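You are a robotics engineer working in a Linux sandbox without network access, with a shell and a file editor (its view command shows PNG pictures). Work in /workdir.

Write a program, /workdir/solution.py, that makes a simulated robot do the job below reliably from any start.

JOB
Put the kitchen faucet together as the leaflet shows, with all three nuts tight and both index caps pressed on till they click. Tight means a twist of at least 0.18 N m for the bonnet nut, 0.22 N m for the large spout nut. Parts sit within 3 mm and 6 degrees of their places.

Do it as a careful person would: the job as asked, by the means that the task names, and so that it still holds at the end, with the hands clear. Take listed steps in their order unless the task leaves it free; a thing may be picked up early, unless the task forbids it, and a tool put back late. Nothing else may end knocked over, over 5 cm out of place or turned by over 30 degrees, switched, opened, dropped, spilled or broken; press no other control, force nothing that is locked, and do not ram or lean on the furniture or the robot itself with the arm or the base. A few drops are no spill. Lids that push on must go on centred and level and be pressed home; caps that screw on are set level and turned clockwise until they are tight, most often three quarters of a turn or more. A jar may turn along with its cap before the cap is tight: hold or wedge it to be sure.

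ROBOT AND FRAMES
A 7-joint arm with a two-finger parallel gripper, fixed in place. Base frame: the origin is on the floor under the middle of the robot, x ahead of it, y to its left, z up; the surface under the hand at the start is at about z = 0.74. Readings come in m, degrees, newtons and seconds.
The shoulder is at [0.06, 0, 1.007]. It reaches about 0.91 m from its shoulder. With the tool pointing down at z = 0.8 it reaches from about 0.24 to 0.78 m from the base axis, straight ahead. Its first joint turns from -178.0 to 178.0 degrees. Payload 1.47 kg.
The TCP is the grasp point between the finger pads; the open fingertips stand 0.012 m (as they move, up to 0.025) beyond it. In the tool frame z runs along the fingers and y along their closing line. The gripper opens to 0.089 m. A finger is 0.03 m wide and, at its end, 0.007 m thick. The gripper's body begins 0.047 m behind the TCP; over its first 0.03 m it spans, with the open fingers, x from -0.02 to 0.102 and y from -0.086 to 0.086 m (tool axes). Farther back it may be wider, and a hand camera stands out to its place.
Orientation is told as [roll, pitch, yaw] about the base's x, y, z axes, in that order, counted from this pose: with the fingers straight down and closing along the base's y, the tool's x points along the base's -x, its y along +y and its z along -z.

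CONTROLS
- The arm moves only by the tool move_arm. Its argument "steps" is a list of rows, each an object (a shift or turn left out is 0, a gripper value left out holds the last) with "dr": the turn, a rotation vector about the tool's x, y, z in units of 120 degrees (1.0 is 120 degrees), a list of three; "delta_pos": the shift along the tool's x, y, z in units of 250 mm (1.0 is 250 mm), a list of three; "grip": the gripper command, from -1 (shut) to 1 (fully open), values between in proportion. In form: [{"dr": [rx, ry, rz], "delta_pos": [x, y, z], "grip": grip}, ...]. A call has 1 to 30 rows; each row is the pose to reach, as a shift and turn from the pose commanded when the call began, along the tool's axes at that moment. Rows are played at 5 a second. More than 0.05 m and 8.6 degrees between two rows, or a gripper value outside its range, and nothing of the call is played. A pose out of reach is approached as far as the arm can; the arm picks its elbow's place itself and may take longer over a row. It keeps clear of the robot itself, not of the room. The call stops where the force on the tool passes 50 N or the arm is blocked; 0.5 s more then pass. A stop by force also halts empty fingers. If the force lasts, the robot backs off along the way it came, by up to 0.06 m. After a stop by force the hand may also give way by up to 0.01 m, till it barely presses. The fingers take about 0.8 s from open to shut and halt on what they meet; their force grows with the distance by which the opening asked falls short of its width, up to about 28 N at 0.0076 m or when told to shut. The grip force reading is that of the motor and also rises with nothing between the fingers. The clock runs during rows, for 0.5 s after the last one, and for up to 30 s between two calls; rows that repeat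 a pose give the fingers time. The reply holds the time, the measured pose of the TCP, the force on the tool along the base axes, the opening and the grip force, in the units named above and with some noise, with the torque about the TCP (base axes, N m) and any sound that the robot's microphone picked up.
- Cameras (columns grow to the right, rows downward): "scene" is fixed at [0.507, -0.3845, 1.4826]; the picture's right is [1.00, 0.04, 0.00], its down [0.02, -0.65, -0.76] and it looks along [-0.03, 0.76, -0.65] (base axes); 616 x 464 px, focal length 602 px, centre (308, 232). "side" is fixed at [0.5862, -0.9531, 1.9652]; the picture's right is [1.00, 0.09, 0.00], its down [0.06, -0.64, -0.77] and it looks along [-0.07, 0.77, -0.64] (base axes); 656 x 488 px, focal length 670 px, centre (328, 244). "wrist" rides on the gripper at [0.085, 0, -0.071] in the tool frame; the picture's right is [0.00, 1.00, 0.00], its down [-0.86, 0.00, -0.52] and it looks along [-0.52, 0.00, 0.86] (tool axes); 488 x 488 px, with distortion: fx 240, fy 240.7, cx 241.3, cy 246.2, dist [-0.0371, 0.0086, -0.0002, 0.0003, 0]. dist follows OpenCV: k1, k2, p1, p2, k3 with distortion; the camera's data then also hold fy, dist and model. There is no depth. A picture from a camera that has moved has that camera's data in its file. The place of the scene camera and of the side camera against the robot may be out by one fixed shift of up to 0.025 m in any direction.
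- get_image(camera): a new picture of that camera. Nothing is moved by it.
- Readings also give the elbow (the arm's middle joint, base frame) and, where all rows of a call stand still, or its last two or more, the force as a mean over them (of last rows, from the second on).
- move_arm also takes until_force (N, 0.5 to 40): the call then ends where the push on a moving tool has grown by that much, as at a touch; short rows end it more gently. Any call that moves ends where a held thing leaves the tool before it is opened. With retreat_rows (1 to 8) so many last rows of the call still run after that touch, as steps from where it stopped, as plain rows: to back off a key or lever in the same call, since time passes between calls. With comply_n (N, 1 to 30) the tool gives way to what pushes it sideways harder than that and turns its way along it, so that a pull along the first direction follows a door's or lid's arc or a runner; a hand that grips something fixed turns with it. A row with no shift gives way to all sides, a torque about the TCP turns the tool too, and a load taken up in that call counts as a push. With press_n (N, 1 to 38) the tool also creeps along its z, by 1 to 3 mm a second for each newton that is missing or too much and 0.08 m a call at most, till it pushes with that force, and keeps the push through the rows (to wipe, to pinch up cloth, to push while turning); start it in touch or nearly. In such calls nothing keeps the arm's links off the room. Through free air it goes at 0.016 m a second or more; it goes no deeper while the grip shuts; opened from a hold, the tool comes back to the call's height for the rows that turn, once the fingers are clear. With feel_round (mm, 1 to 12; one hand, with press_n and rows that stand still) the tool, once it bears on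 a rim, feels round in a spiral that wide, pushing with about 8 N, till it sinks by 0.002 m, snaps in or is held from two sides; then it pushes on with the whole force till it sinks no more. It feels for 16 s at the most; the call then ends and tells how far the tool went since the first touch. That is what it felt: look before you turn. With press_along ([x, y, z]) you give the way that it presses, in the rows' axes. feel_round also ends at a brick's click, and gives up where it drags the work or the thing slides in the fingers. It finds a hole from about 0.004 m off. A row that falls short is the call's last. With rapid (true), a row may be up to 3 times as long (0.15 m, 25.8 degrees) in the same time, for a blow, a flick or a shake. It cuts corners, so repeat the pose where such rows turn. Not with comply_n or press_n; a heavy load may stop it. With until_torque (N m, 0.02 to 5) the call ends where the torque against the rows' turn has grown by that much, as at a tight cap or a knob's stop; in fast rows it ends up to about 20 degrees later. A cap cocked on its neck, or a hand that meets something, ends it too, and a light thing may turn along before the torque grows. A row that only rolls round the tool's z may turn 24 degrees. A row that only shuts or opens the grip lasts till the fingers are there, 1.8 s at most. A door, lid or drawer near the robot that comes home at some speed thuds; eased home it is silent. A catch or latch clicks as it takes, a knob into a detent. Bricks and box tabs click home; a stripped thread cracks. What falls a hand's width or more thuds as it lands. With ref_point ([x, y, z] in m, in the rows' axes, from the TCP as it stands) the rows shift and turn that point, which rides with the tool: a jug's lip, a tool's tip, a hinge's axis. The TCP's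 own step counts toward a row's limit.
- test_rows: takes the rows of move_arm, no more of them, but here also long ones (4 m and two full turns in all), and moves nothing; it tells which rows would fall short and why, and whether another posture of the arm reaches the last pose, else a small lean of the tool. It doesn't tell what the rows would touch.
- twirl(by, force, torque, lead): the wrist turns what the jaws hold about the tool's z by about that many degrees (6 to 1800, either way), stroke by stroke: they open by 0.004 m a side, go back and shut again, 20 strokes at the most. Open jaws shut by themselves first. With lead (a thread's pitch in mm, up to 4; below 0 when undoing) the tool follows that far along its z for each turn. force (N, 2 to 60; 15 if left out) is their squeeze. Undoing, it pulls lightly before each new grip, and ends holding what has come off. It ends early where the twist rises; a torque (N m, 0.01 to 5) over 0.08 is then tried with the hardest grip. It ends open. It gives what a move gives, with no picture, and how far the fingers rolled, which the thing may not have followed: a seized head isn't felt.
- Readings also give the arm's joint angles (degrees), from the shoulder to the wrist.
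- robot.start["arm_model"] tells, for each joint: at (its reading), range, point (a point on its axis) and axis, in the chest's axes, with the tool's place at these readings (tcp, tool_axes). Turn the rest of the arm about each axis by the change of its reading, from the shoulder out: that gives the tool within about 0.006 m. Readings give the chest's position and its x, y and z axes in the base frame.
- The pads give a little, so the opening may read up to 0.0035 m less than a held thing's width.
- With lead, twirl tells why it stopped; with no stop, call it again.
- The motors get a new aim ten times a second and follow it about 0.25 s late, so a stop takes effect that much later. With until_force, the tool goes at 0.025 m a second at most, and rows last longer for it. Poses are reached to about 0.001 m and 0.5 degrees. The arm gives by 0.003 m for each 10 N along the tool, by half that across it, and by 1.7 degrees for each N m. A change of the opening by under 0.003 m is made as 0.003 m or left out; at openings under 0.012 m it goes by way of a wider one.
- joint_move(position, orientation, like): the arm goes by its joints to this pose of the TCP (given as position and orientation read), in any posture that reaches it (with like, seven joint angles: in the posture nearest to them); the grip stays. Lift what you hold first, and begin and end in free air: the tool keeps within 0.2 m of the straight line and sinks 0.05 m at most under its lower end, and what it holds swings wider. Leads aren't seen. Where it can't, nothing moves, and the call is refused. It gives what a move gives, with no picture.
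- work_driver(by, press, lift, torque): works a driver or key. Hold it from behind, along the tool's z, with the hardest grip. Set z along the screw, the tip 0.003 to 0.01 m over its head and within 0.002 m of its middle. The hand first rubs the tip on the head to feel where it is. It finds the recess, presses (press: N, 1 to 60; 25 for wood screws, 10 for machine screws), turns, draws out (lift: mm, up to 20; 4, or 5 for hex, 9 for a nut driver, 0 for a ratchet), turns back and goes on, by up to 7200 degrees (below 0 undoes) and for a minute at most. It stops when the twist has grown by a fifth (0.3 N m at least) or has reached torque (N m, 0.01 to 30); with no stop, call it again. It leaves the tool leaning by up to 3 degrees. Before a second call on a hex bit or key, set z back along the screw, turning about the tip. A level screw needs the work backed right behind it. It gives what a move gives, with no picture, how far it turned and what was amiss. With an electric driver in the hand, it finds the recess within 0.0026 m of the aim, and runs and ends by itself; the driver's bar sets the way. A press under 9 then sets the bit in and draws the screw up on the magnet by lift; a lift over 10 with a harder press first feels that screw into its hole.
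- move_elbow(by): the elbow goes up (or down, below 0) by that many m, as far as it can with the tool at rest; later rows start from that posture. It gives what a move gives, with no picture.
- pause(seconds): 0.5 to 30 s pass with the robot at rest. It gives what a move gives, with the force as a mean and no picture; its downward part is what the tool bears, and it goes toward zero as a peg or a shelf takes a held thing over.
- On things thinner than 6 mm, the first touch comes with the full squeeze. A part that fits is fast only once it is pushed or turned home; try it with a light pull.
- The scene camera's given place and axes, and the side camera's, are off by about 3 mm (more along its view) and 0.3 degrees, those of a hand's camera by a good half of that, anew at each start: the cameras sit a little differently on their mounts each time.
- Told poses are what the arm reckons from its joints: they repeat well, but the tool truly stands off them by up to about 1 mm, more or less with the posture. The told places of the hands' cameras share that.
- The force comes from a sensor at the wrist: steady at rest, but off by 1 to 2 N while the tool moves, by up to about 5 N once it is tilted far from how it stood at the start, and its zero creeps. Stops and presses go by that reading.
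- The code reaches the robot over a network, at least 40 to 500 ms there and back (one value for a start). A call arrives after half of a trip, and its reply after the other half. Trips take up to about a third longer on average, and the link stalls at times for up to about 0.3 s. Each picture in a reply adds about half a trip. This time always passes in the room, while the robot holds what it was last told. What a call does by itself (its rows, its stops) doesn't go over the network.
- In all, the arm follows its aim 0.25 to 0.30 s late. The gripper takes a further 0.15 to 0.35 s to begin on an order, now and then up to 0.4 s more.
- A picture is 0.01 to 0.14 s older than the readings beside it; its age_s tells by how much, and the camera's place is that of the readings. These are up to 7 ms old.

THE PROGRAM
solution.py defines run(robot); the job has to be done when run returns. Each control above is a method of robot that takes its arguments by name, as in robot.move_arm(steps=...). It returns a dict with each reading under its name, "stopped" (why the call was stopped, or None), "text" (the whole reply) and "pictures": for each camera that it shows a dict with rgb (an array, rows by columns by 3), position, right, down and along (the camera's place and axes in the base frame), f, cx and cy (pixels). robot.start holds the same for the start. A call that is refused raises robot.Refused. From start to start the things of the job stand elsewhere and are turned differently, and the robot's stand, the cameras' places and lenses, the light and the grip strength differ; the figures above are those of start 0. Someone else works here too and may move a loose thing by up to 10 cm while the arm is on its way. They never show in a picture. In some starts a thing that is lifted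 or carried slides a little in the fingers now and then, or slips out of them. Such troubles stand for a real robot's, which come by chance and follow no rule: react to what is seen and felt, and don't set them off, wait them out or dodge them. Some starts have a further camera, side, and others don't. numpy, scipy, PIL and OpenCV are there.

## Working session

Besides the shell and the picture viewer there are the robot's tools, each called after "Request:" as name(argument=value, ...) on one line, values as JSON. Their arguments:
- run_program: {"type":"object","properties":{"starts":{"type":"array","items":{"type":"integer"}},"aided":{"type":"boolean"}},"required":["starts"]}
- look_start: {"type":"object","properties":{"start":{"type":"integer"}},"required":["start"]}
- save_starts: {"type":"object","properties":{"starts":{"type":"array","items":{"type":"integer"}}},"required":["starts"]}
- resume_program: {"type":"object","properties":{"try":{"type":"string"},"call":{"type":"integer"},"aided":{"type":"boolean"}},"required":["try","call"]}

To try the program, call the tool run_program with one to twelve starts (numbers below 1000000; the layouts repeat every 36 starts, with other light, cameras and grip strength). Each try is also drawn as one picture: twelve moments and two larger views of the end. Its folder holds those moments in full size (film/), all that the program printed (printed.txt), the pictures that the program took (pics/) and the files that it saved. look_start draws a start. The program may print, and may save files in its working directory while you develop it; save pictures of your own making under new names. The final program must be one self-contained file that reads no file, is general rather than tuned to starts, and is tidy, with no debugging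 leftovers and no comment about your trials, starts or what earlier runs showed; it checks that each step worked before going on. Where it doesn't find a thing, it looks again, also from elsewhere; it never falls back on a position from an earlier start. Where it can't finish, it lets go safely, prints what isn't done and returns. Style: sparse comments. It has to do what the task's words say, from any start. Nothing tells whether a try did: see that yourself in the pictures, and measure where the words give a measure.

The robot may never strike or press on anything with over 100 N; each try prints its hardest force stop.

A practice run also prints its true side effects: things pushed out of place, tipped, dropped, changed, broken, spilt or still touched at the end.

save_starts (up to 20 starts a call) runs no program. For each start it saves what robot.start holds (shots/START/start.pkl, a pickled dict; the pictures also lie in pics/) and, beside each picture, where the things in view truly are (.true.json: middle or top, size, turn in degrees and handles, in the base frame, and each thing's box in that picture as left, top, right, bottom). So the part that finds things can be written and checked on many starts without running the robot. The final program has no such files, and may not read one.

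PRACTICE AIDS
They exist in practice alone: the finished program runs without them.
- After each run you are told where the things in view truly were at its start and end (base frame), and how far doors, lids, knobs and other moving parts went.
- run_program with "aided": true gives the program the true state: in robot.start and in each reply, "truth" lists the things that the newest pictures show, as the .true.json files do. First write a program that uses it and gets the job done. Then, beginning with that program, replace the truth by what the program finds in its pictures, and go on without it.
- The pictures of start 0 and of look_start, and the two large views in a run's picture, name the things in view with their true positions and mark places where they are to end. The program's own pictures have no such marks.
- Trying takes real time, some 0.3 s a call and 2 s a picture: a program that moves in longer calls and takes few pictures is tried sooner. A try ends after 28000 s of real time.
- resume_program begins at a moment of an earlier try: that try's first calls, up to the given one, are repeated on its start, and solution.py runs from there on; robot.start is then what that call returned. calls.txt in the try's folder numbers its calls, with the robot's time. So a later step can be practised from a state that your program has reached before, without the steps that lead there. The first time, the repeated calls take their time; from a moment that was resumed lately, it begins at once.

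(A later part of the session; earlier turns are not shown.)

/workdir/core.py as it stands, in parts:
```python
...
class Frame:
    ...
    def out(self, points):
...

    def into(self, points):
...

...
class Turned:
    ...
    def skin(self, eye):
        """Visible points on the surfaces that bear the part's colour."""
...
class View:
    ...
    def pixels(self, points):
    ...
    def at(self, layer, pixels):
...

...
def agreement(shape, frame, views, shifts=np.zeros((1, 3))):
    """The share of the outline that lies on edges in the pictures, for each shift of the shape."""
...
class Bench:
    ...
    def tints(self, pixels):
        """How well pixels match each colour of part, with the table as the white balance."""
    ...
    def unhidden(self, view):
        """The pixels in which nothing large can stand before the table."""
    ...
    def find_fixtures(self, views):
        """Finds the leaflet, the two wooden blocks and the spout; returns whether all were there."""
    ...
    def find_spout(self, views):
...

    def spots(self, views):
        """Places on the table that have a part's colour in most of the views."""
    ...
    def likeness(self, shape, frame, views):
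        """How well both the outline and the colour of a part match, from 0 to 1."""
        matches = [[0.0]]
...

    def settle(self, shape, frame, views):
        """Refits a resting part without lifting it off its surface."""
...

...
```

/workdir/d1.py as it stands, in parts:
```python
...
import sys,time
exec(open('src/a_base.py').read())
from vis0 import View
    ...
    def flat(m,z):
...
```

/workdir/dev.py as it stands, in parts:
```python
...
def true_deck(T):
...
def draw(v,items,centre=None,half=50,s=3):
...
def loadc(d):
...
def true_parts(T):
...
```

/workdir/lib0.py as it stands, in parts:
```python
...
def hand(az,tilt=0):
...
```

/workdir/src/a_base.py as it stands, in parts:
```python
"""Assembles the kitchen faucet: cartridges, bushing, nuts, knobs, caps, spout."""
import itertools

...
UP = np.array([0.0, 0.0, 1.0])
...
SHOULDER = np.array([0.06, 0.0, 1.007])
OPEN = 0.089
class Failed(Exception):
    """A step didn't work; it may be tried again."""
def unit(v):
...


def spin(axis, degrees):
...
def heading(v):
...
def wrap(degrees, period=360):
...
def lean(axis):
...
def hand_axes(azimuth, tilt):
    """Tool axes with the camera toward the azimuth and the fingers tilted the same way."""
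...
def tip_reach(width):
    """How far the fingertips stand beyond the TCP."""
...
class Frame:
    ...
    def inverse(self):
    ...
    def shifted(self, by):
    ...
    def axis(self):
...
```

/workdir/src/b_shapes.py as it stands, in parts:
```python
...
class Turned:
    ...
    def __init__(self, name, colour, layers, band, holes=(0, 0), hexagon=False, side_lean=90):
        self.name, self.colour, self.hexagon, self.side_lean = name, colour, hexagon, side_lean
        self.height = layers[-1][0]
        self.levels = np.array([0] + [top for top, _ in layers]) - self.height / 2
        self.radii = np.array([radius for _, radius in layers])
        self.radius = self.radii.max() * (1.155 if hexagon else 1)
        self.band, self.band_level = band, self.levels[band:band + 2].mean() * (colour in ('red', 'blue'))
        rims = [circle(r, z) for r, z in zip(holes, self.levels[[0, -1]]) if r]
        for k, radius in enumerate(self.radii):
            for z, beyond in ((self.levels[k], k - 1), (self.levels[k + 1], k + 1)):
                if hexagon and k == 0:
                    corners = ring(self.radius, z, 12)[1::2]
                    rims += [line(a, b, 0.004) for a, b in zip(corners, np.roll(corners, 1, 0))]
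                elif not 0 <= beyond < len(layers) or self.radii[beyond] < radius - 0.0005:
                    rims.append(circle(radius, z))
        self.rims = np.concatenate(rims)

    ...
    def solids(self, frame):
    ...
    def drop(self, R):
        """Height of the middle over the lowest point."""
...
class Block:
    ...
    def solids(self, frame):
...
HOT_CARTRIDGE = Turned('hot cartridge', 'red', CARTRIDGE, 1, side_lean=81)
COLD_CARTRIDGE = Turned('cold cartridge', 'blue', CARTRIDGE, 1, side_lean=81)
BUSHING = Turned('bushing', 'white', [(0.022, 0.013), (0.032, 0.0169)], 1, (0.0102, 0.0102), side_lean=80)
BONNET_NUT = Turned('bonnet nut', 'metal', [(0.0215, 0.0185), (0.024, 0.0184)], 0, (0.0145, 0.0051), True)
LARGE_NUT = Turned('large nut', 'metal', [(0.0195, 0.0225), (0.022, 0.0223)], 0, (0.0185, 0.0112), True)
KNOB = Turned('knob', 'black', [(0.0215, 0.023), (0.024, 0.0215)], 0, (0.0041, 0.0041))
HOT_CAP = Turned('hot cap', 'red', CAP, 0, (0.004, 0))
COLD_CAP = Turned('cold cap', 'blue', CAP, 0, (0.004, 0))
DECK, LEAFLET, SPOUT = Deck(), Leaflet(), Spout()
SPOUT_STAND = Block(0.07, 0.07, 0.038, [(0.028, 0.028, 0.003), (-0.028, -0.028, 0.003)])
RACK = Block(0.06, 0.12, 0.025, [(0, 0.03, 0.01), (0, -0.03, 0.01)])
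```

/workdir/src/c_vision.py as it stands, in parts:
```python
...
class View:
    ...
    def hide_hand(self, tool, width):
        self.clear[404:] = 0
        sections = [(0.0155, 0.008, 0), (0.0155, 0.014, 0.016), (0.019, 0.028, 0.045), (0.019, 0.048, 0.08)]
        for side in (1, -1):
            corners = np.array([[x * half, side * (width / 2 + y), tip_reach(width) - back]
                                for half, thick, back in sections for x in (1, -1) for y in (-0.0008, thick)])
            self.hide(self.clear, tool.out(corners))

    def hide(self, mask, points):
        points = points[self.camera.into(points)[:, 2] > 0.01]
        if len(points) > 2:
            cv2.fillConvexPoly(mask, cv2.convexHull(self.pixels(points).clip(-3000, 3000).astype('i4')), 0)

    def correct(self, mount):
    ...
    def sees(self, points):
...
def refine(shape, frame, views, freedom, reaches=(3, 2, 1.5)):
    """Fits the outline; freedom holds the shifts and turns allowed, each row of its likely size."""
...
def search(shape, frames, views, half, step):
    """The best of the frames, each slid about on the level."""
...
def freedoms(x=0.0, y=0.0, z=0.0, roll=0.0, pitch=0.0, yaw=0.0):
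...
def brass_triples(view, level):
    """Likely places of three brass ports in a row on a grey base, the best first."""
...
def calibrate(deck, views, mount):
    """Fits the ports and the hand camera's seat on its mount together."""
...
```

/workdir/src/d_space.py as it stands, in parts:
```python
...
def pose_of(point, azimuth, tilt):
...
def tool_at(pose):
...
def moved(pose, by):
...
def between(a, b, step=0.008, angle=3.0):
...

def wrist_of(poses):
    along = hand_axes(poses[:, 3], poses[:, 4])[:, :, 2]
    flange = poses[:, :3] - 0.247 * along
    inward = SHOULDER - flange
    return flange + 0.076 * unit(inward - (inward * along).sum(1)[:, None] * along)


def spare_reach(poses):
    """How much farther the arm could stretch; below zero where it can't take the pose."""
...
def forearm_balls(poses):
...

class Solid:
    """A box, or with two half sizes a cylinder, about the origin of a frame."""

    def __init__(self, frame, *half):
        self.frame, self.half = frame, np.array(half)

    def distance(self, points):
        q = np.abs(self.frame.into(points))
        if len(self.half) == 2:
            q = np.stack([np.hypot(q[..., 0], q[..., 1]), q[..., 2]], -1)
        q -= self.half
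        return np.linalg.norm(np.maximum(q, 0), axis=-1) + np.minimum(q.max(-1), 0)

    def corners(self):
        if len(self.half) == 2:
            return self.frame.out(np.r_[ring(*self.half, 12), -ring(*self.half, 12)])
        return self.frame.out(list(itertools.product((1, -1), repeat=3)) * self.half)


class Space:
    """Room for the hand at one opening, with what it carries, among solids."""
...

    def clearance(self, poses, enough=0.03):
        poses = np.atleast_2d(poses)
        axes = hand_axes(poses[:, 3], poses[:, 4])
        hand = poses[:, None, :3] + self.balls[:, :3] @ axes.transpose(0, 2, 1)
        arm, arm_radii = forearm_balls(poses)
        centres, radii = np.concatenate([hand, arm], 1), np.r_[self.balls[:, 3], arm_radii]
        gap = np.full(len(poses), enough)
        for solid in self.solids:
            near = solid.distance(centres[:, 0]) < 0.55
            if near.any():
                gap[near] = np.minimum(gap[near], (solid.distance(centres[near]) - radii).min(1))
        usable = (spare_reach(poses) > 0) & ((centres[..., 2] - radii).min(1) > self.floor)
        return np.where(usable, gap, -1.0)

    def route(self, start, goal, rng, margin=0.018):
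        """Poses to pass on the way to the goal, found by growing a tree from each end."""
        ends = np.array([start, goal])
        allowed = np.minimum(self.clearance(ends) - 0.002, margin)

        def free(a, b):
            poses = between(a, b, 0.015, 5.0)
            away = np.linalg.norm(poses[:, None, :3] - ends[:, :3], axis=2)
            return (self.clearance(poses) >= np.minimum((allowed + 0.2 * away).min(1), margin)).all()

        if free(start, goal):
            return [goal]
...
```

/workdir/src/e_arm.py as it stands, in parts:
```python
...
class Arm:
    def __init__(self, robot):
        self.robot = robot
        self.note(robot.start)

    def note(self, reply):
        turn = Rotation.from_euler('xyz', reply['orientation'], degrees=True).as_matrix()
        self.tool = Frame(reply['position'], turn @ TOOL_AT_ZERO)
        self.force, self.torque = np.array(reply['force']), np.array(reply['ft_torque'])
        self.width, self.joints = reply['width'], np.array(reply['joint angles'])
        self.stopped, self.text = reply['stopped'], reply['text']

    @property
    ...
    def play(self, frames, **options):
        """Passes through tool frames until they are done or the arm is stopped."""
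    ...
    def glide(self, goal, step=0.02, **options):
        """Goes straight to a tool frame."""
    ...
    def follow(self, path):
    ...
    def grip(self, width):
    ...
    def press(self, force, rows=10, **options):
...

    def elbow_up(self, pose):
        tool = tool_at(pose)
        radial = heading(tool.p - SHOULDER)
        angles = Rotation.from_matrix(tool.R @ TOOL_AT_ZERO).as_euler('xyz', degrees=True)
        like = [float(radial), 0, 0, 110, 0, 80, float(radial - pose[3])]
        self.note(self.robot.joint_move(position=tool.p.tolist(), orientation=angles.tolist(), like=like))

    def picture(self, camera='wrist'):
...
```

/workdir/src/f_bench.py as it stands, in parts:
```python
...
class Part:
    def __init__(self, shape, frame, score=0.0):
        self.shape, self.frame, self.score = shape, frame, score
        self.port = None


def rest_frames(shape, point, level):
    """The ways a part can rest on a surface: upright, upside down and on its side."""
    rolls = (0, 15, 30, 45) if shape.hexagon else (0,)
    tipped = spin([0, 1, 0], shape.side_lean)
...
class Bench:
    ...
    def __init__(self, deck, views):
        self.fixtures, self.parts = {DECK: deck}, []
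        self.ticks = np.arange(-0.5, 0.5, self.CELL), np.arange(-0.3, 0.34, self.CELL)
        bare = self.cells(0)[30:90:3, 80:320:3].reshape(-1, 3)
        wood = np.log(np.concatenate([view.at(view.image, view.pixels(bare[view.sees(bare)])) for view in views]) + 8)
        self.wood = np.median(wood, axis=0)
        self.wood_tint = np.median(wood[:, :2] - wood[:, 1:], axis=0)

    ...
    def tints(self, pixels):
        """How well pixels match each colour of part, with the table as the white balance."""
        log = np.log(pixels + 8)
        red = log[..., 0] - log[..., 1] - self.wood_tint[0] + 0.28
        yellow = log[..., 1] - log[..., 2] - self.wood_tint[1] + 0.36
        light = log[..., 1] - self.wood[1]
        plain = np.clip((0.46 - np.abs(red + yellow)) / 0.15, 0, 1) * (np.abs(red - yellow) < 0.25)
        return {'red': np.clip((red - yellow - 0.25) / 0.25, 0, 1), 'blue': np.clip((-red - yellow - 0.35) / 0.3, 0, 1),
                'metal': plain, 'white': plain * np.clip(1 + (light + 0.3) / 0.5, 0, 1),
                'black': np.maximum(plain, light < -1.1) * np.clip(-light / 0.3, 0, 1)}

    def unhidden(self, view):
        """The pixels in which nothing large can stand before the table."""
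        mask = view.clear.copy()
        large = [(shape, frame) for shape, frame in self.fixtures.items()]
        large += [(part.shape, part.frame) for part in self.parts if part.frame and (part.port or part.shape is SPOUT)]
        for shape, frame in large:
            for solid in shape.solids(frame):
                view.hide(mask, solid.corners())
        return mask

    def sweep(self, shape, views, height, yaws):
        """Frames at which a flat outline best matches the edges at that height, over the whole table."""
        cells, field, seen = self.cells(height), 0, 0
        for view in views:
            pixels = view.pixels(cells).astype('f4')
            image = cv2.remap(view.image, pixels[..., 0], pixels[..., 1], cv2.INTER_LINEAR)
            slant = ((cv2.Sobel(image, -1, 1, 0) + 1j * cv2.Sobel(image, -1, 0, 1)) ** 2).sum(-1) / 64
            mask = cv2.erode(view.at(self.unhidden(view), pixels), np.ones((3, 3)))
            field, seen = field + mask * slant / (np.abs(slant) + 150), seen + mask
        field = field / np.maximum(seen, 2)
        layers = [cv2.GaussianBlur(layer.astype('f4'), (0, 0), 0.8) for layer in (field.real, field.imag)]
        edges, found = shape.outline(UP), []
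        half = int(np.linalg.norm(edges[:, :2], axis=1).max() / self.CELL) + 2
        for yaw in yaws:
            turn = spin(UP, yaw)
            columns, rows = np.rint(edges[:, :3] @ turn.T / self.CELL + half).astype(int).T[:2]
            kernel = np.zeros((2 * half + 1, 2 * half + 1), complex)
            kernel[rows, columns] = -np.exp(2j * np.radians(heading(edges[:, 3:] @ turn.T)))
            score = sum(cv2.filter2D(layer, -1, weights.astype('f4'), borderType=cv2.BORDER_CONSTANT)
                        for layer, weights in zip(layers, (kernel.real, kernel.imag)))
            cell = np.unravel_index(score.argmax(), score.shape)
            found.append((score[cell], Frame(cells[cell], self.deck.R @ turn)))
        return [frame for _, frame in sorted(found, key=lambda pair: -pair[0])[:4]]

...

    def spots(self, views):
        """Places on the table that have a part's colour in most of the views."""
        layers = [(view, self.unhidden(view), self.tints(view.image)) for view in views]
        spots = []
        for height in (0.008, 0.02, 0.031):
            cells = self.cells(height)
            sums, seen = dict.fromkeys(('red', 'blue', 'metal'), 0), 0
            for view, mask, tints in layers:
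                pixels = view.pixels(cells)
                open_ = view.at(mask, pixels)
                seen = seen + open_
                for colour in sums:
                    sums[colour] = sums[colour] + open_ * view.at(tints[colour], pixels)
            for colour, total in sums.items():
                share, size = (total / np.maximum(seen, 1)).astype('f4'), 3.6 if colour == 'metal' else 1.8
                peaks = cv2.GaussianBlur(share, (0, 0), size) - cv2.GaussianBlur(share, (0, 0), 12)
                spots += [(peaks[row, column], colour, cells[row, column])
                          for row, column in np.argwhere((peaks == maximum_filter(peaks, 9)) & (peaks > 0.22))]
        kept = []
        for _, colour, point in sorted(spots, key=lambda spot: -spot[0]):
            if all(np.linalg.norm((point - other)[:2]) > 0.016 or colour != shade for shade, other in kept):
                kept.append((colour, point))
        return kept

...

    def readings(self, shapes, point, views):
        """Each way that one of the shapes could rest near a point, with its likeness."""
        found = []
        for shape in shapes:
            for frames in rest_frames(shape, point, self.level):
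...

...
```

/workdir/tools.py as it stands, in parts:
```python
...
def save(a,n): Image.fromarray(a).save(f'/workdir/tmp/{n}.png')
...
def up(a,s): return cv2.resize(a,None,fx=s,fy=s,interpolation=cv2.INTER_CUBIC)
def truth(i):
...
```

```bash
cd /workdir; cat > t7.py <<'E'
from dev import *
ims=[]
for d in sorted(glob.glob('runs/014*'))[::3]:
    deck,T,V=loadc(d); S=[v for v in V if v.tag in 's']
    B=Bench(deck,S); B.find_fixtures(S); B.parts.append(B.find_spout(S))
    print([(c,(deck.into(p)[:2]*1e3).round().tolist()) for c,p in B.spots(S)])
    for sh,fr,tt in true_parts(T):
        if 'cold' not in sh.name and 'hot cap' not in sh.name: continue
        vs=sorted([v for v in S if v.at(B.unhidden(v),v.pixels(fr.p))],key=lambda v:np.linalg.norm(v.camera.p-fr.p))[:3]
        fr=B.settle(sh,fr,vs); print(sh.name,agreement(sh,fr,vs),B.likeness(sh,fr,vs),len(vs))
        for v in vs:
            px=v.at(v.image,v.pixels(fr.out(sh.skin(fr.into(v.camera.p))))); print('  ',px[:3].round().tolist(),B.tints(px)[sh.colour].mean().round(2))
            ims.append(draw(v,[(sh,fr)],fr.p,20,7))
save(tile(ims,6),'a')
E
python t7.py
```

```text
[('red', [-112.0, -95.0]), ('red', [-225.0, 70.0]), ('metal', [-282.0, -160.0]), ('metal', [203.0, 38.0]), ('blue', [150.0, -82.0]), ('metal', [-152.0, -175.0]), ('metal', [175.0, -170.0]), ('metal', [75.0, -105.0]), ('metal', [-260.0, 338.0]), ('metal', [-220.0, 338.0]), ('metal', [-330.0, -247.0]), ('metal', [-370.0, 298.0]), ('blue', [-325.0, 13.0]), ('metal', [-445.0, 125.0]), ('metal', [-363.0, 283.0]), ('metal', [-260.0, 320.0]), ('metal', [45.0, -185.0]), ('metal', [270.0, 280.0]), ('metal', [-320.0, 325.0]), ('metal', [-365.0, 338.0]), ('metal', [48.0, -207.0]), ('metal', [268.0, 338.0]), ('metal', [-315.0, 308.0]), ('metal', [-90.0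, 285.0]), ('metal', [-335.0, 18.0]), ('metal', [-102.0, 270.0]), ('metal', [-250.0, -242.0]), ('metal', [-438.0, -55.0]), ('blue', [-345.0, 15.0]), ('metal', [-445.0, 15.0]), ('metal', [-448.0, -147.0])]
cold cartridge [0.8283] 0.223134496937973 3
   [[116.0, 133.0, 177.0], [117.0, 132.0, 171.0], [113.0, 131.0, 175.0]] 0.2
   [[135.0, 151.0, 191.0], [158.0, 145.0, 124.0], [136.0, 141.0, 166.0]] 0.16
   [[130.0, 149.0, 195.0], [129.0, 147.0, 193.0], [132.0, 142.0, 175.0]] 0.26
hot cap [0.7619] 0.6462870425784341 3
   [[250.0, 138.0, 112.0], [251.0, 138.0, 113.0], [251.0, 138.0, 114.0]] 0.53
   [[251.0, 125.0, 103.0], [252.0, 126.0, 104.0], [252.0, 124.0, 101.0]] 0.71
   [[246.0, 119.0, 97.0], [254.0, 130.0, 108.0], [255.0, 130.0, 108.0]] 0.71
cold cap [0.9626] 0.4948828345051367 3
   [[83.0, 113.0, 170.0], [87.0, 120.0, 181.0], [91.0, 116.0, 169.0]] 0.43
   [[95.0, 116.0, 162.0], [86.0, 108.0, 154.0], [79.0, 107.0, 158.0]] 0.41
   [[103.0, 127.0, 178.0], [109.0, 129.0, 177.0], [124.0, 130.0, 160.0]] 0.34
[('red', [-190.0, -120.0]), ('red', [-92.0, 55.0]), ('metal', [-75.0, -142.0]), ('metal', [115.0, -180.0]), ('metal', [380.0, -97.0]), ('blue', [83.0, -120.0]), ('metal', [-312.0, -155.0]), ('metal', [-50.0, -215.0]), ('blue', [-215.0, -182.0]), ('metal', [-357.0, 278.0]), ('metal', [-367.0, 293.0]), ('metal', [173.0, -117.0]), ('metal', [-445.0, 118.0]), ('metal', [-175.0, 308.0]), ('metal', [173.0, -95.0]), ('metal', [-187.0, 280.0]), ('metal', [180.0, 283.0]), ('metal', [-165.0, 338.0]), ('metal', [-320.0, 295.0]), ('metal', [235.0, 280.0]), ('metal', [-230.0, 290.0]), ('metal', [-222.0, -250.0]), ('metal', [-440.0, 18.0]), ('metal', [235.0, 68.0]), ('metal', [-240.0, -257.0]), ('metal', [-440.0, -77.0]), ('metal', [-282.0, 298.0]), ('metal', [-300.0, -235.0]), ('metal',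 [170.0, 338.0]), ('metal', [-415.0, 298.0]), ('metal', [15.0, -252.0]), ('metal', [-262.0, 338.0])]
cold cartridge [0.7611] 0.234134119321395 3
   [[104.0, 83.0, 73.0], [108.0, 115.0, 149.0], [102.0, 112.0, 152.0]] 0.13
   [[82.0, 80.0, 97.0], [75.0, 86.0, 120.0], [74.0, 85.0, 123.0]] 0.33
   [[105.0, 108.0, 134.0], [104.0, 111.0, 147.0], [100.0, 109.0, 149.0]] 0.25
hot cap [0.4859] 0.36868123255135704 3
   [[96.0, 55.0, 49.0], [92.0, 31.0, 25.0], [115.0, 40.0, 31.0]] 0.69
   [[124.0, 113.0, 104.0], [128.0, 104.0, 96.0], [129.0, 75.0, 68.0]] 0.25
   [[96.0, 42.0, 37.0], [84.0, 34.0, 28.0], [105.0, 45.0, 38.0]] 0.78
cold cap [0.9198] 0.4906553040403621 3
   [[79.0, 100.0, 157.0], [82.0, 104.0, 163.0], [91.0, 114.0, 174.0]] 0.3
   [[77.0, 96.0, 149.0], [76.0, 96.0, 150.0], [92.0, 101.0, 144.0]] 0.51
   [[87.0, 100.0, 145.0], [89.0, 102.0, 148.0], [79.0, 100.0, 155.0]] 0.42
```

View /workdir/tmp/a.png

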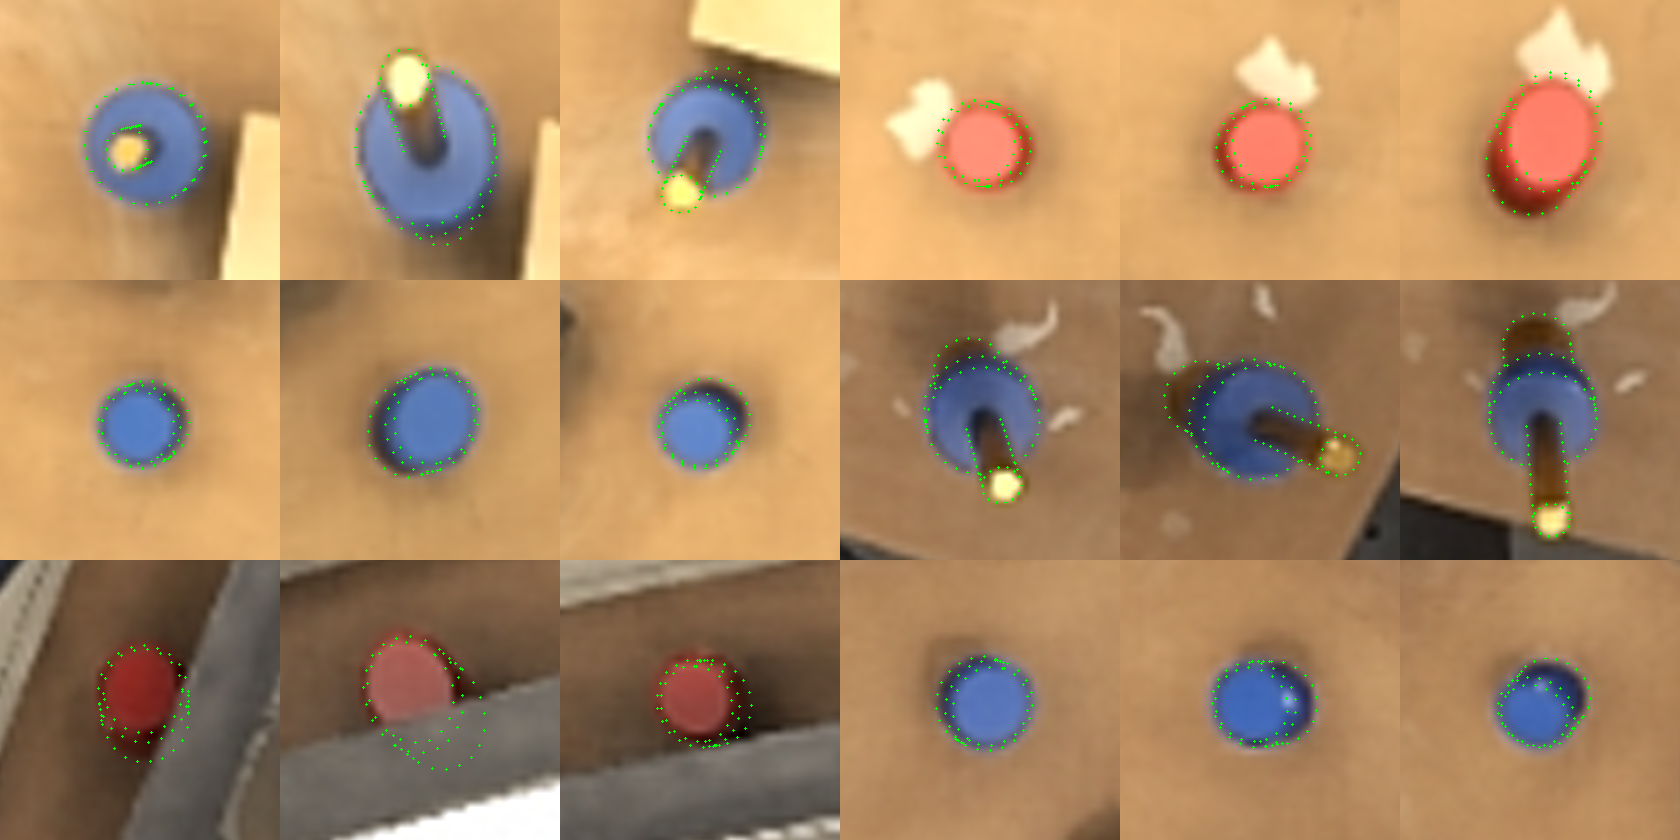

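```bash
cd /workdir; python - <<'E'
s=open('src/f_bench.py').read()
s=s.replace("'red': np.clip((red - yellow - 0.25) / 0.25, 0, 1), 'blue': np.clip((-red - yellow - 0.35) / 0.3, 0, 1),","'red': np.clip((red - yellow - 0.2) / 0.2, 0, 1), 'blue': np.clip((-red - yellow - 0.08) / 0.18, 0, 1),")
a=s.index("    def unhidden"); b=s.index("    def sweep")
s=s[:a]+'''    def unhidden(self, view):
        """The view without the pixels in which something large may stand before the table."""
        view = copy.copy(view)
        view.clear = view.clear.copy()
        for solid in self.solids([part for part in self.parts if part.loose]):
            view.hide(solid.corners())
        return view

'''+s[b:]
s=s.replace("view.at(self.unhidden(view), pixels)","view.at(self.unhidden(view).clear, pixels)")
s=s.replace("layers = [(view, self.unhidden(view), self.tints(view.image)) for view in views]","layers = [(view, self.tints(view.image)) for view in views]").replace("for view, mask, tints in layers","for view, tints in layers").replace("open_ = view.at(mask, pixels)","open_ = view.at(view.clear, pixels)")
s=s.replace("""        self.port = None
""","""        self.port = None

    @property
    def loose(self):
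        return self.port is None and self.shape is not SPOUT
""")
a=s.index("    def readings")
s=s[:a]+'''    def readings(self, shapes, point, views, ways=3, spread=0.009):
        """Each way that one of the shapes could rest near a point, the most like first."""
        found = []
        for shape in shapes:
            for frames in rest_frames(shape, point, self.level)[:ways]:
                frames = [frame.shifted(-(frame.axis * [1, 1, 0]) * shape.band_level) for frame in frames]
                frame = self.settle(shape, search(shape, frames, views, spread, 0.0018), views)
                doubt = 0.85 if lean(frame.axis) > 20 else 1.0
                found.append(Part(shape, frame, doubt * self.likeness(shape, frame, views)))
        return sorted(found, key=lambda part: -part.score)

    def find_parts(self, views, shapes):
        """Finds the given loose parts; those not seen are left out."""
        views = [self.unhidden(view) for view in views]
        spots, wanted, found = self.spots(views), list(shapes), []
        for ways, enough in ((2, 0.6), (3, 0.36)):
            readings = []
            for colour, point in spots:
                if all(np.linalg.norm((point - part.frame.p)[:2]) > part.shape.radius + 0.006 for part in found):
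                    facing = sorted((view for view in views if view.sees(point)),
                                    key=lambda view: np.linalg.norm(view.camera.p - point))
                    alike = [shape for shape in dict.fromkeys(shapes if ways == 2 else wanted) if shape.hue == colour]
                    readings += self.readings(alike, point, facing[:3], ways)[:1]
            for part in sorted(readings, key=lambda part: -part.score):
                apart = all(np.linalg.norm(part.frame.p - other.frame.p) > 0.8 * (part.shape.radius + other.shape.radius)
                            for other in found)
                if part.score > enough and part.shape in wanted and apart:
                    wanted.remove(part.shape)
                    found.append(part)
        return found
'''
s=s.replace("np.arange(-0.3, 0.34, self.CELL)","np.arange(-0.3, 0.28, self.CELL)")
open('src/f_bench.py','w').write(s)
s=open('src/c_vision.py').read()
s=s.replace("self.hide(self.clear, tool.out(corners))","self.hide(tool.out(corners))").replace("def hide(self, mask, points)","def hide(self, points)").replace("cv2.fillConvexPoly(mask,","cv2.fillConvexPoly(self.clear,")
open('src/c_vision.py','w').write(s)
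s=open('src/a_base.py').read()
s=s.replace("import itertools","import copy\nimport itertools")
open('src/a_base.py','w').write(s)
s=open('src/b_shapes.py').read()
s=s.replace("        self.height = layers[-1][0]\n","        self.hue = colour if colour in ('red', 'blue') else 'metal'\n        self.height = layers[-1][0]\n").replace("* (colour in ('red', 'blue'))","* (self.hue != 'metal')")
open('src/b_shapes.py','w').write(s)

s=open('src/d_space.py').read()
a=s.index("def wrist_of"); b=s.index("class Solid")
s=s[:a]+'''def elbow_and_wrist(poses):
    """Where the arm's joints lie with the elbow up, and how far the wrist is from the shoulder."""
    upper, fore = 0.2976, 0.3511
    along = hand_axes(poses[:, 3], poses[:, 4])[:, :, 2]
    flange = poses[:, :3] - 0.247 * along
    inward = SHOULDER - flange
    wrist = flange + 0.076 * unit(inward - (inward * along).sum(1)[:, None] * along)
    stretch = np.linalg.norm(wrist - SHOULDER, axis=1)[:, None]
    out = (wrist - SHOULDER) / stretch
    ahead = (stretch ** 2 + upper ** 2 - fore ** 2) / (2 * stretch)
    rise = np.sqrt(np.maximum(upper ** 2 - ahead ** 2, 0))
    return SHOULDER + ahead * out + rise * unit(UP - out[:, 2:] * out), wrist, stretch[:, 0]


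def within_reach(poses, spare):
    """Whether the arm takes the poses neither stretched out nor with a straight or flipped wrist."""
    elbow, wrist, stretch = elbow_and_wrist(poses)
    fingers, forearm = hand_axes(poses[:, 3], poses[:, 4])[:, :, 2], unit(wrist - elbow)
    side = unit(np.cross(UP, wrist - SHOULDER))
    under = unit(np.cross(side, forearm) - 0.227 * forearm)
    down, aside = (fingers * under).sum(1), np.abs((fingers * side).sum(1))
    bent = (np.hypot(down, aside) > 0.2 + 0.08 * spare) & (down > (0.15 * spare - 0.55) * aside)
    swing = np.abs(poses[:, 3] - heading(poses[:, :3] - SHOULDER))
    return bent & (swing < 145 - 10 * spare) & (stretch > 0.22) & (stretch < 0.642 - 0.005 * spare)


'''+s[b:]
s=s.replace("""    def clearance(self, poses, enough=0.03):
""","""    def clearance(self, poses, spare=1):
        \"\"\"The least gap at each pose, up to 0.03; -1 where the arm can't take the pose.\"\"\"
""").replace("""        arm, arm_radii = forearm_balls(poses)
        centres, radii = np.concatenate([hand, arm], 1), np.r_[self.balls[:, 3], arm_radii]
        gap = np.full(len(poses), enough)
        for solid in self.solids:
            near = solid.distance(centres[:, 0]) < 0.55
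            if near.any():
                gap[near] = np.minimum(gap[near], (solid.distance(centres[near]) - radii).min(1))
        usable = (spare_reach(poses) > 0) & ((centres[..., 2] - radii).min(1) > self.floor)
        return np.where(usable, gap, -1.0)
""","""        elbow, wrist, _ = elbow_and_wrist(poses)
        forearm = wrist[:, None] + np.c_[[0, 0.2, 0.4]] * (elbow - wrist)[:, None]
        centres, radii = np.concatenate([hand, forearm], 1), np.r_[self.balls[:, 3], 0.068, 0.06, 0.06]
        lows = centres[..., 2] - radii
        gaps = np.where(within_reach(poses, spare) & (lows.min(1) > self.floor), 0.03, -1.0)
        for solid in self.solids:
            near = (gaps > -1) & (lows.min(1) < solid.top + 0.03)
            if near.any():
                low = lows[near].min(0) < solid.top + 0.03
                gaps[near] = np.minimum(gaps[near], (solid.distance(centres[near][:, low]) - radii[low]).min(1))
        return gaps

    def least(self, *poses):
        \"\"\"The least gap along straight moves through the poses.\"\"\"
        return self.clearance(np.concatenate([between(a, b) for a, b in zip(poses, poses[1:])])).min()
""").replace("""        self.frame, self.half = frame, np.array(half)
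""","""        self.frame, self.half = frame, np.array(half)
        self.top = self.corners()[:, 2].max()
""").replace("allowed = np.minimum(self.clearance(ends) - 0.002, margin)","allowed = np.clip(self.clearance(ends, 0) - 0.002, -0.005, margin)").replace("(self.clearance(poses) >= np.minimum","(self.clearance(poses, 0) >= np.minimum")
open('src/d_space.py','w').write(s)
s=open('src/e_arm.py').read()
s=s.replace("""        self.stopped, self.text = reply['stopped'], reply['text']
""","""        self.elbow, self.stopped, self.text = np.array(reply['elbow']), reply['stopped'], reply['text']
        self.sounds += [row for row in self.text.splitlines() if row.startswith('heard')]
""").replace("        self.robot = robot\n","        self.robot, self.sounds = robot, []\n")
s=s.replace("""    def elbow_up(""","""    def raise_elbow(self):
        sag = elbow_and_wrist(self.pose[None])[0][0, 2] - self.elbow[2]
        if sag > 0.02:
            self.note(self.robot.move_elbow(by=float(sag)))

    def unwind(""")
open('src/e_arm.py','w').write(s)
E
cat > src/g_job.py <<'E'


# ---------------------------------------------------------------- the job

class Fit:
    """How a part is held and where it goes; heights are those of its lower end, over the port's top."""

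    def __init__(self, width, hold, lowest, entry, seat, push, probe=None):
        self.width, self.hold, self.lowest = width, hold, lowest
        self.entry, self.seat, self.push, self.probe = entry, seat, push, probe


CARTRIDGE_FIT = Fit(0.008, hold=0.055, lowest=0.038, entry=0.0, seat=-0.024, push=24, probe=0.0)
CAP_FIT = Fit(0.019, hold=0.008, lowest=0.002, entry=0.050, seat=0.040, push=8, probe=0.0)
FITS = {HOT_CARTRIDGE: CARTRIDGE_FIT, COLD_CARTRIDGE: CARTRIDGE_FIT, HOT_CAP: CAP_FIT, COLD_CAP: CAP_FIT,
        BUSHING: Fit(0.0335, hold=0.0275, lowest=0.0232, entry=0.0, seat=-0.022, push=16, probe=0.019),
        BONNET_NUT: Fit(0.037, hold=0.012, lowest=0.0025, entry=0.050, seat=-0.004, push=8),
        LARGE_NUT: Fit(0.045, hold=0.011, lowest=0.0025, entry=0.010, seat=-0.004, push=8),
        KNOB: Fit(0.046, hold=0.012, lowest=0.0025, entry=0.050, seat=0.015, push=10, probe=0.02)}
STEPS = [(HOT_CARTRIDGE, 'hot'), (COLD_CARTRIDGE, 'cold'), (BUSHING, 'middle'), (BONNET_NUT, 'hot'),
         (BONNET_NUT, 'cold'), (LARGE_NUT, 'middle'), (KNOB, 'hot'), (KNOB, 'cold'), (HOT_CAP, 'hot'),
         (COLD_CAP, 'cold'), (SPOUT, 'middle')]
EYE, SIGHT = np.array([0.085, 0, -0.071]), unit(np.array([-0.3, 0, 0.95]))
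CRUISE, NUT_TRAVEL, TIGHT, SPOUT_SEAT, SPOUT_HOLD = 0.08, 0.005, 0.32, 0.013, 0.085


def pad_spot(*limits):
    """The best spot on the pad (across, from the tip) for a point; each limit is a tilt and the room under the point."""
    across, depth = np.meshgrid(np.arange(-0.012, 0.0121, 0.0005), np.arange(0.0025, 0.0161, 0.0005))
    worth = np.minimum(depth, 0.015 - np.abs(across)) + 0.1 * (depth - np.abs(across))
    for tilt, room in limits:
        sin, cos = np.sin(np.radians(tilt)), np.cos(np.radians(tilt))
        worth[0.015 * abs(sin) + across * sin + depth * cos > room + 1e-6] = -1
    best = worth.argmax()
    return (across.flat[best], depth.flat[best]) if worth.flat[best] > 0 else None


def holding(point, azimuth, tilt, width, spot):
    """The hand pose that has the point at that spot between the pads."""
    return pose_of(point - hand_axes(azimuth, tilt) @ [spot[0], 0, tip_reach(width) - spot[1]], azimuth, tilt)


def slant(axis, azimuth):
    """The tilt of a hand at that azimuth whose fingers point down along the axis."""
    return np.degrees(np.arctan2(-axis @ spin(UP, azimuth)[:, 0], axis[2]))


def load_of(shape, in_hand):
    balls = shape.balls()
    return np.c_[in_hand.out(balls[:, :3]), balls[:, 3]]


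class Grasp:
    def __init__(self, pose, above, opening, closed, cost):
        self.pose, self.above, self.opening, self.closed, self.cost = pose, above, opening, closed, cost


class Job:
    def __init__(self, robot):
        self.robot, self.arm = robot, Arm(robot)
        self.rng = np.random.default_rng(0)
        self.mount, self.bench = Frame(np.zeros(3)), None
        self.held, self.in_hand = None, None
        self.todo = list(STEPS)

    # ------------------------------------------------------------ moving and looking

    def space(self, width=None, without=(), load=None, floor=0.0):
        """Free space with a floor at some height over the table."""
        width = self.arm.width if width is None else width
        if self.bench is None or not self.bench.parts:
            return Space([], width, floor=SHOULDER[2] + 0.008)
        column = Solid(Frame(SHOULDER - 0.15 * UP), 0.1, 0.2)
        return Space(self.bench.solids([self.held, *without]) + [column], width, load, self.bench.level + floor)

    def cruising(self, width=None):
        load = load_of(self.held.shape, self.in_hand) if self.held else None
        return self.space(width, load=load, floor=CRUISE - 0.012)

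    def travel(self, goal):
        self.arm.raise_elbow()
        self.arm.follow(self.cruising().route(self.arm.pose, goal, self.rng))

    def view(self):
        view = View(self.arm.picture(), self.arm.tool, self.arm.width)
        view.correct(self.mount)
        return view

    def look(self, target, distance, swing=0, tilt=10):
        """Takes a picture of the target from the free pose nearest to the one asked."""
        radial, poses, costs = heading(target - SHOULDER), [], []
        for s, t, farther in itertools.product(range(-120, 121, 15), range(0, 51, 10), (1, 1.15, 1.3, 1.6, 2)):
            poses.append(pose_of(target - hand_axes(radial + s, t) @ (SIGHT * distance * farther + EYE), radial + s, t))
            costs.append(abs(s - swing) / 60 + abs(t - tilt) / 30 + 3 * farther)
        costs = np.where(self.cruising().clearance(np.array(poses)) > 0.02, costs, np.inf)
        if not np.isfinite(costs.min()):
            return []
        self.travel(poses[costs.argmin()])
        return [self.view()]

    def stand_tall(self):
        """Rises over everything and takes a posture with the elbow up and the camera outward."""
        self.arm.glide(self.arm.tool.shifted(UP * max(1.13 - self.arm.tool.p[2], 0)), 0.04)
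        radial = heading(self.arm.tool.p - SHOULDER)
        self.arm.unwind(pose_of(SHOULDER + spin(UP, radial) @ [0.4, 0, 0.13], radial, 0))

    def deck_guesses(self, level):
        """Where the base may be: first by the fixed cameras, then by looking round with the hand."""
        views = [View(self.robot.start['pictures'][name]) for name in ('scene', 'side') if name in self.robot.start['pictures']]
        guesses = sorted((guess for view in views for guess in brass_triples(view, level)[:2]), key=lambda guess: -guess[0])
        yield from (frame for _, frame in guesses)
        for radial in (30, -10, 70, -50, 110):
            for view in self.look(np.r_[(spin(UP, radial) @ [0.6, 0, 0])[:2], level], 0.4):
                yield from (frame for _, frame in brass_triples(view, level)[:2])

    def find_deck(self):
        for guess in self.deck_guesses(0.74 + DECK.height):
            if guess.R[:, 1] @ (guess.p - SHOULDER) < 0:
                guess = guess @ Frame([0, 0, 0], spin(UP, 180))
            views = self.look(guess.p, 0.36)
            turns = [guess @ Frame([0, 0, z], spin(UP, yaw)) for yaw in range(-5, 6) for z in (-0.012, 0, 0.012)]
            deck = refine(DECK, search(DECK, turns, views, 0.054, 0.002), views, freedoms(0.01, 0.01, 0.01, yaw=3))
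            if agreement(DECK, deck, views)[0] > 0.65:
                return deck, views
        raise Failed('the faucet base was not found')

    def overview(self, deck, shift=0.0):
        stations = [(-0.28, -0.12, 0, 10), (-0.3, 0.06, 0, 20), (-0.16, 0.02, -70, 20), (0, -0.13, 0, 10),
                    (0.28, -0.12, 0, 10), (0.3, 0.07, 0, 25), (0.16, 0.02, 70, 20)]
        return [view for x, y, swing, tilt in stations
                for view in self.look(deck.out([x + shift, y + shift, -DECK.height]), 0.4, swing, tilt)]

    def study_table(self):
        self.stand_tall()
        deck, views = self.find_deck()
        for shift in (0.0, 0.05, -0.05):
            views += self.overview(deck, shift)
            deck, self.mount = calibrate(deck, views, self.mount)
            self.bench = Bench(deck, views)
            if self.bench.find_fixtures(views):
                spout = self.bench.find_spout(views)
                if spout.score > 0.45:
                    break
        else:
            raise Failed('the leaflet, the blocks or the spout were not found')
        self.bench.parts = [spout]
        close = [view for x, swing, tilt in ((0.05, 90, 0), (0.05, 0, 0), (-0.05, 0, 0), (-0.05, -90, 0), (0, -60, 40))
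                 for view in self.look(deck.out([x, 0, 0]), 0.19, swing, tilt)]
        self.bench.fixtures[DECK], self.mount = calibrate(deck, views + close, self.mount)
        self.list_parts(views)

    def list_parts(self, views):
        bench = self.bench
        bench.parts = [part for part in bench.parts if not part.loose]
        placed = [(part.shape, part.port) for part in bench.parts]
        shapes = [step[0] for step in self.todo if step[0] is not SPOUT and step not in placed]
        bench.parts += bench.find_parts(views, shapes)

    def survey(self, shift=0.0):
        """Looks over the whole table again."""
        self.arm.grip(OPEN)
        views = self.overview(self.bench.deck, shift)
        known = self.bench.fixtures
        self.bench.find_fixtures(views)
        self.bench.fixtures = {**known, **self.bench.fixtures}
        self.list_parts(views)

    # ------------------------------------------------------------ choosing grasps

    def way_out(self, space, pose, height):
        """The clearer way up to a height from a pose, straight up or back along the fingers: its gap and its end."""
        fingers = tool_at(pose).axis
        rise = max(height, 0.02)
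        ends = [moved(pose, UP * rise - fingers * [1, 1, 0] / -fingers[2] * rise * share) for share in (0, 0.4, 1)]
        gaps = [min(space.least(pose, end), space.clearance(end)[0] - 0.008) - 0.001 * k for k, end in enumerate(ends)]
        return max(gaps), ends[int(np.argmax(gaps))]

    def port_pose(self, shape, in_hand, port):
        """The hand pose that seats a held part upright on a port, and its cost; None if there is none."""
        fit = FITS[shape]
        tilt = np.degrees(np.arctan2(in_hand.axis[0], -in_hand.axis[2]))
        middle = self.bench.port(port) + UP * (fit.seat + shape.height / 2)
        swings = np.arange(-130, 131, 10)
        poses = np.array([pose_of(middle - hand_axes(azimuth, tilt) @ in_hand.p, azimuth, tilt)
                          for azimuth in heading(middle - SHOULDER) + swings])
        space = self.space(fit.width + 0.02, [part for part in self.bench.parts if part.port == port])
        space.solids = [solid for solid in space.solids if solid.distance(self.bench.port(port)) > 0.003]
        lifts = (0, fit.entry - fit.seat + 0.015, 0.075)
        gaps = np.min([space.clearance(moved(poses, UP * lift)) for lift in lifts], axis=0)
        costs = np.where(gaps > 0.005, np.abs(swings) / 200 + np.maximum(0.02 - gaps, 0) * 50, np.inf)
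        return (poses[costs.argmin()], costs.min()) if np.isfinite(costs.min()) else None

    def grasps(self, part, final_slant=0.0):
        """Grasps that let the part be put down at the final slant, each with its hand tilt then."""
        shape, frame, fit = part.shape, part.frame, FITS[part.shape]
        point = frame.out(UP * (fit.hold - shape.height / 2))
        closed, lying = fit.width, 25 < lean(frame.axis) < 155
        if lying:
            azimuths, closed = heading(frame.axis) + np.array([0, 180]), closed * (1.155 if shape.hexagon else 1)
        elif shape.hexagon:
            azimuths = frame.yaw + np.arange(30, 390, 60)
        else:
            azimuths = self.bench.deck.yaw + np.arange(0, 360, 10)
        rest = shape.drop(spin([0, 1, 0], final_slant)) + (fit.hold - shape.height / 2) * np.cos(np.radians(final_slant))
        found = []
        for azimuth, tilt in itertools.product(azimuths, (-25, -15, 0, 10, 20, 30, 38, 45, 53, 61)):
            own = wrap(tilt - slant(frame.axis, azimuth))
            final = wrap(own + final_slant)
            limits = [(tilt, point[2] - self.bench.level - 0.0025), (final, rest - 0.0025)]
            if final_slant == 0 or fit is CARTRIDGE_FIT:
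                limits.append((own, fit.hold - fit.lowest))
            spot = pad_spot(*limits) if -62 <= final <= 62 else None
            if spot:
                found.append((holding(point, azimuth, tilt, closed, spot), final))
        return found, closed

    def choose_grasp(self, part, final_slant, then):
        """The best free grasp for which then(in_hand, final tilt) gives a cost."""
        options, closed = self.grasps(part, final_slant)
        if not options:
            return None
        poses, ranked = np.array([pose for pose, _ in options]), []
        shut = self.space(closed, [part]).clearance(poses)
        swings = np.abs(poses[:, 3] - heading(poses[:, :3] - SHOULDER))
        for slack in (0.024, 0.011):
            space = self.space(closed + slack, [part])
            for (pose, final), gap, swing in zip(options, np.minimum(space.clearance(poses), shut), swings):
                if gap > 0.001:
                    cost = (abs(pose[4]) + abs(final)) / 60 + swing / 200 + 0.3 * (slack < 0.02) + 0.5 * (pose[4] < 0)
                    ranked.append((cost, gap, pose, final, space, closed + slack))
        best = None
        for cost, gap, pose, final, space, opening in sorted(ranked, key=lambda row: row[0] + self.squeeze(row[1])):
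            if best and cost + self.squeeze(gap) >= best.cost:
                break
            in_hand = tool_at(pose).inverse() @ part.frame
            lowest = min(space.lowest(pose), part.frame.p[2] - part.shape.drop(part.frame.R))
            way, above = self.way_out(space, pose, self.bench.level + CRUISE - lowest)
            carried = self.space(closed, [part], load_of(part.shape, in_hand), floor=-1)
            free = way > 0.001 and carried.least(pose, above) > min(carried.clearance(pose)[0] - 0.001, 0.003)
            later = then(in_hand, final) if free else None
            if later is not None:
                total = cost + self.squeeze(min(gap, way + 0.002)) + later
                if best is None or total < best.cost:
                    best = Grasp(pose, above, opening, closed, total)
        return best

    @staticmethod
    def squeeze(gap):
        return max(0.012 - gap, 0) ** 2 * 2e4

    def resting_place(self, shape, in_hand, tilt, without):
        """A hand pose that sets a held part down on a clear bit of the table, and its cost."""
        bench = self.bench
        ends = np.array([bench.deck.into(frame.p)[0] for frame in bench.fixtures.values()])
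        spots = bench.deck.out([(x, y, -DECK.height) for x in np.arange(ends.min(), ends.max(), 0.025) for y in (-0.11, -0.135, -0.16)])
        space = self.space(FITS[shape].width + 0.024, without)
        room = np.min([solid.distance(spots) for solid in space.solids], axis=0)
        costs = -np.minimum(room, 0.08) * 30 + np.abs(np.linalg.norm((spots - SHOULDER)[:, :2], axis=1) - 0.5) * 2
        R = hand_axes(0, tilt) @ in_hand.R
        lying, poses, totals = 25 < lean(R[:, 2]) < 155, [], []
        for k in np.argsort(costs)[:6]:
            radial = heading(spots[k] - SHOULDER)
            for swing in range(-120, 121, 20):
                middle = spots[k] + UP * shape.drop(R)
                poses.append(pose_of(middle - hand_axes(radial + swing, tilt) @ in_hand.p, radial + swing, tilt))
                foot = abs(wrap(swing + heading(-R[:, 2])))
                totals.append(costs[k] + 3 + abs(swing) / 300 + lying * abs(foot - 70) / 40)
        poses = np.array(poses)
        gaps = np.minimum(space.clearance(poses), space.clearance(moved(poses, UP * CRUISE)))
        totals = np.where(gaps > 0.012, totals, np.inf)
        return (poses[totals.argmin()], totals.min()) if np.isfinite(totals.min()) else None

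    def plan(self, part, port):
        """A grasp that takes the part to its port; or else one, with a slant, to set it down better."""
        def cost_of(place):
            costs = {}

            def then(in_hand, final):
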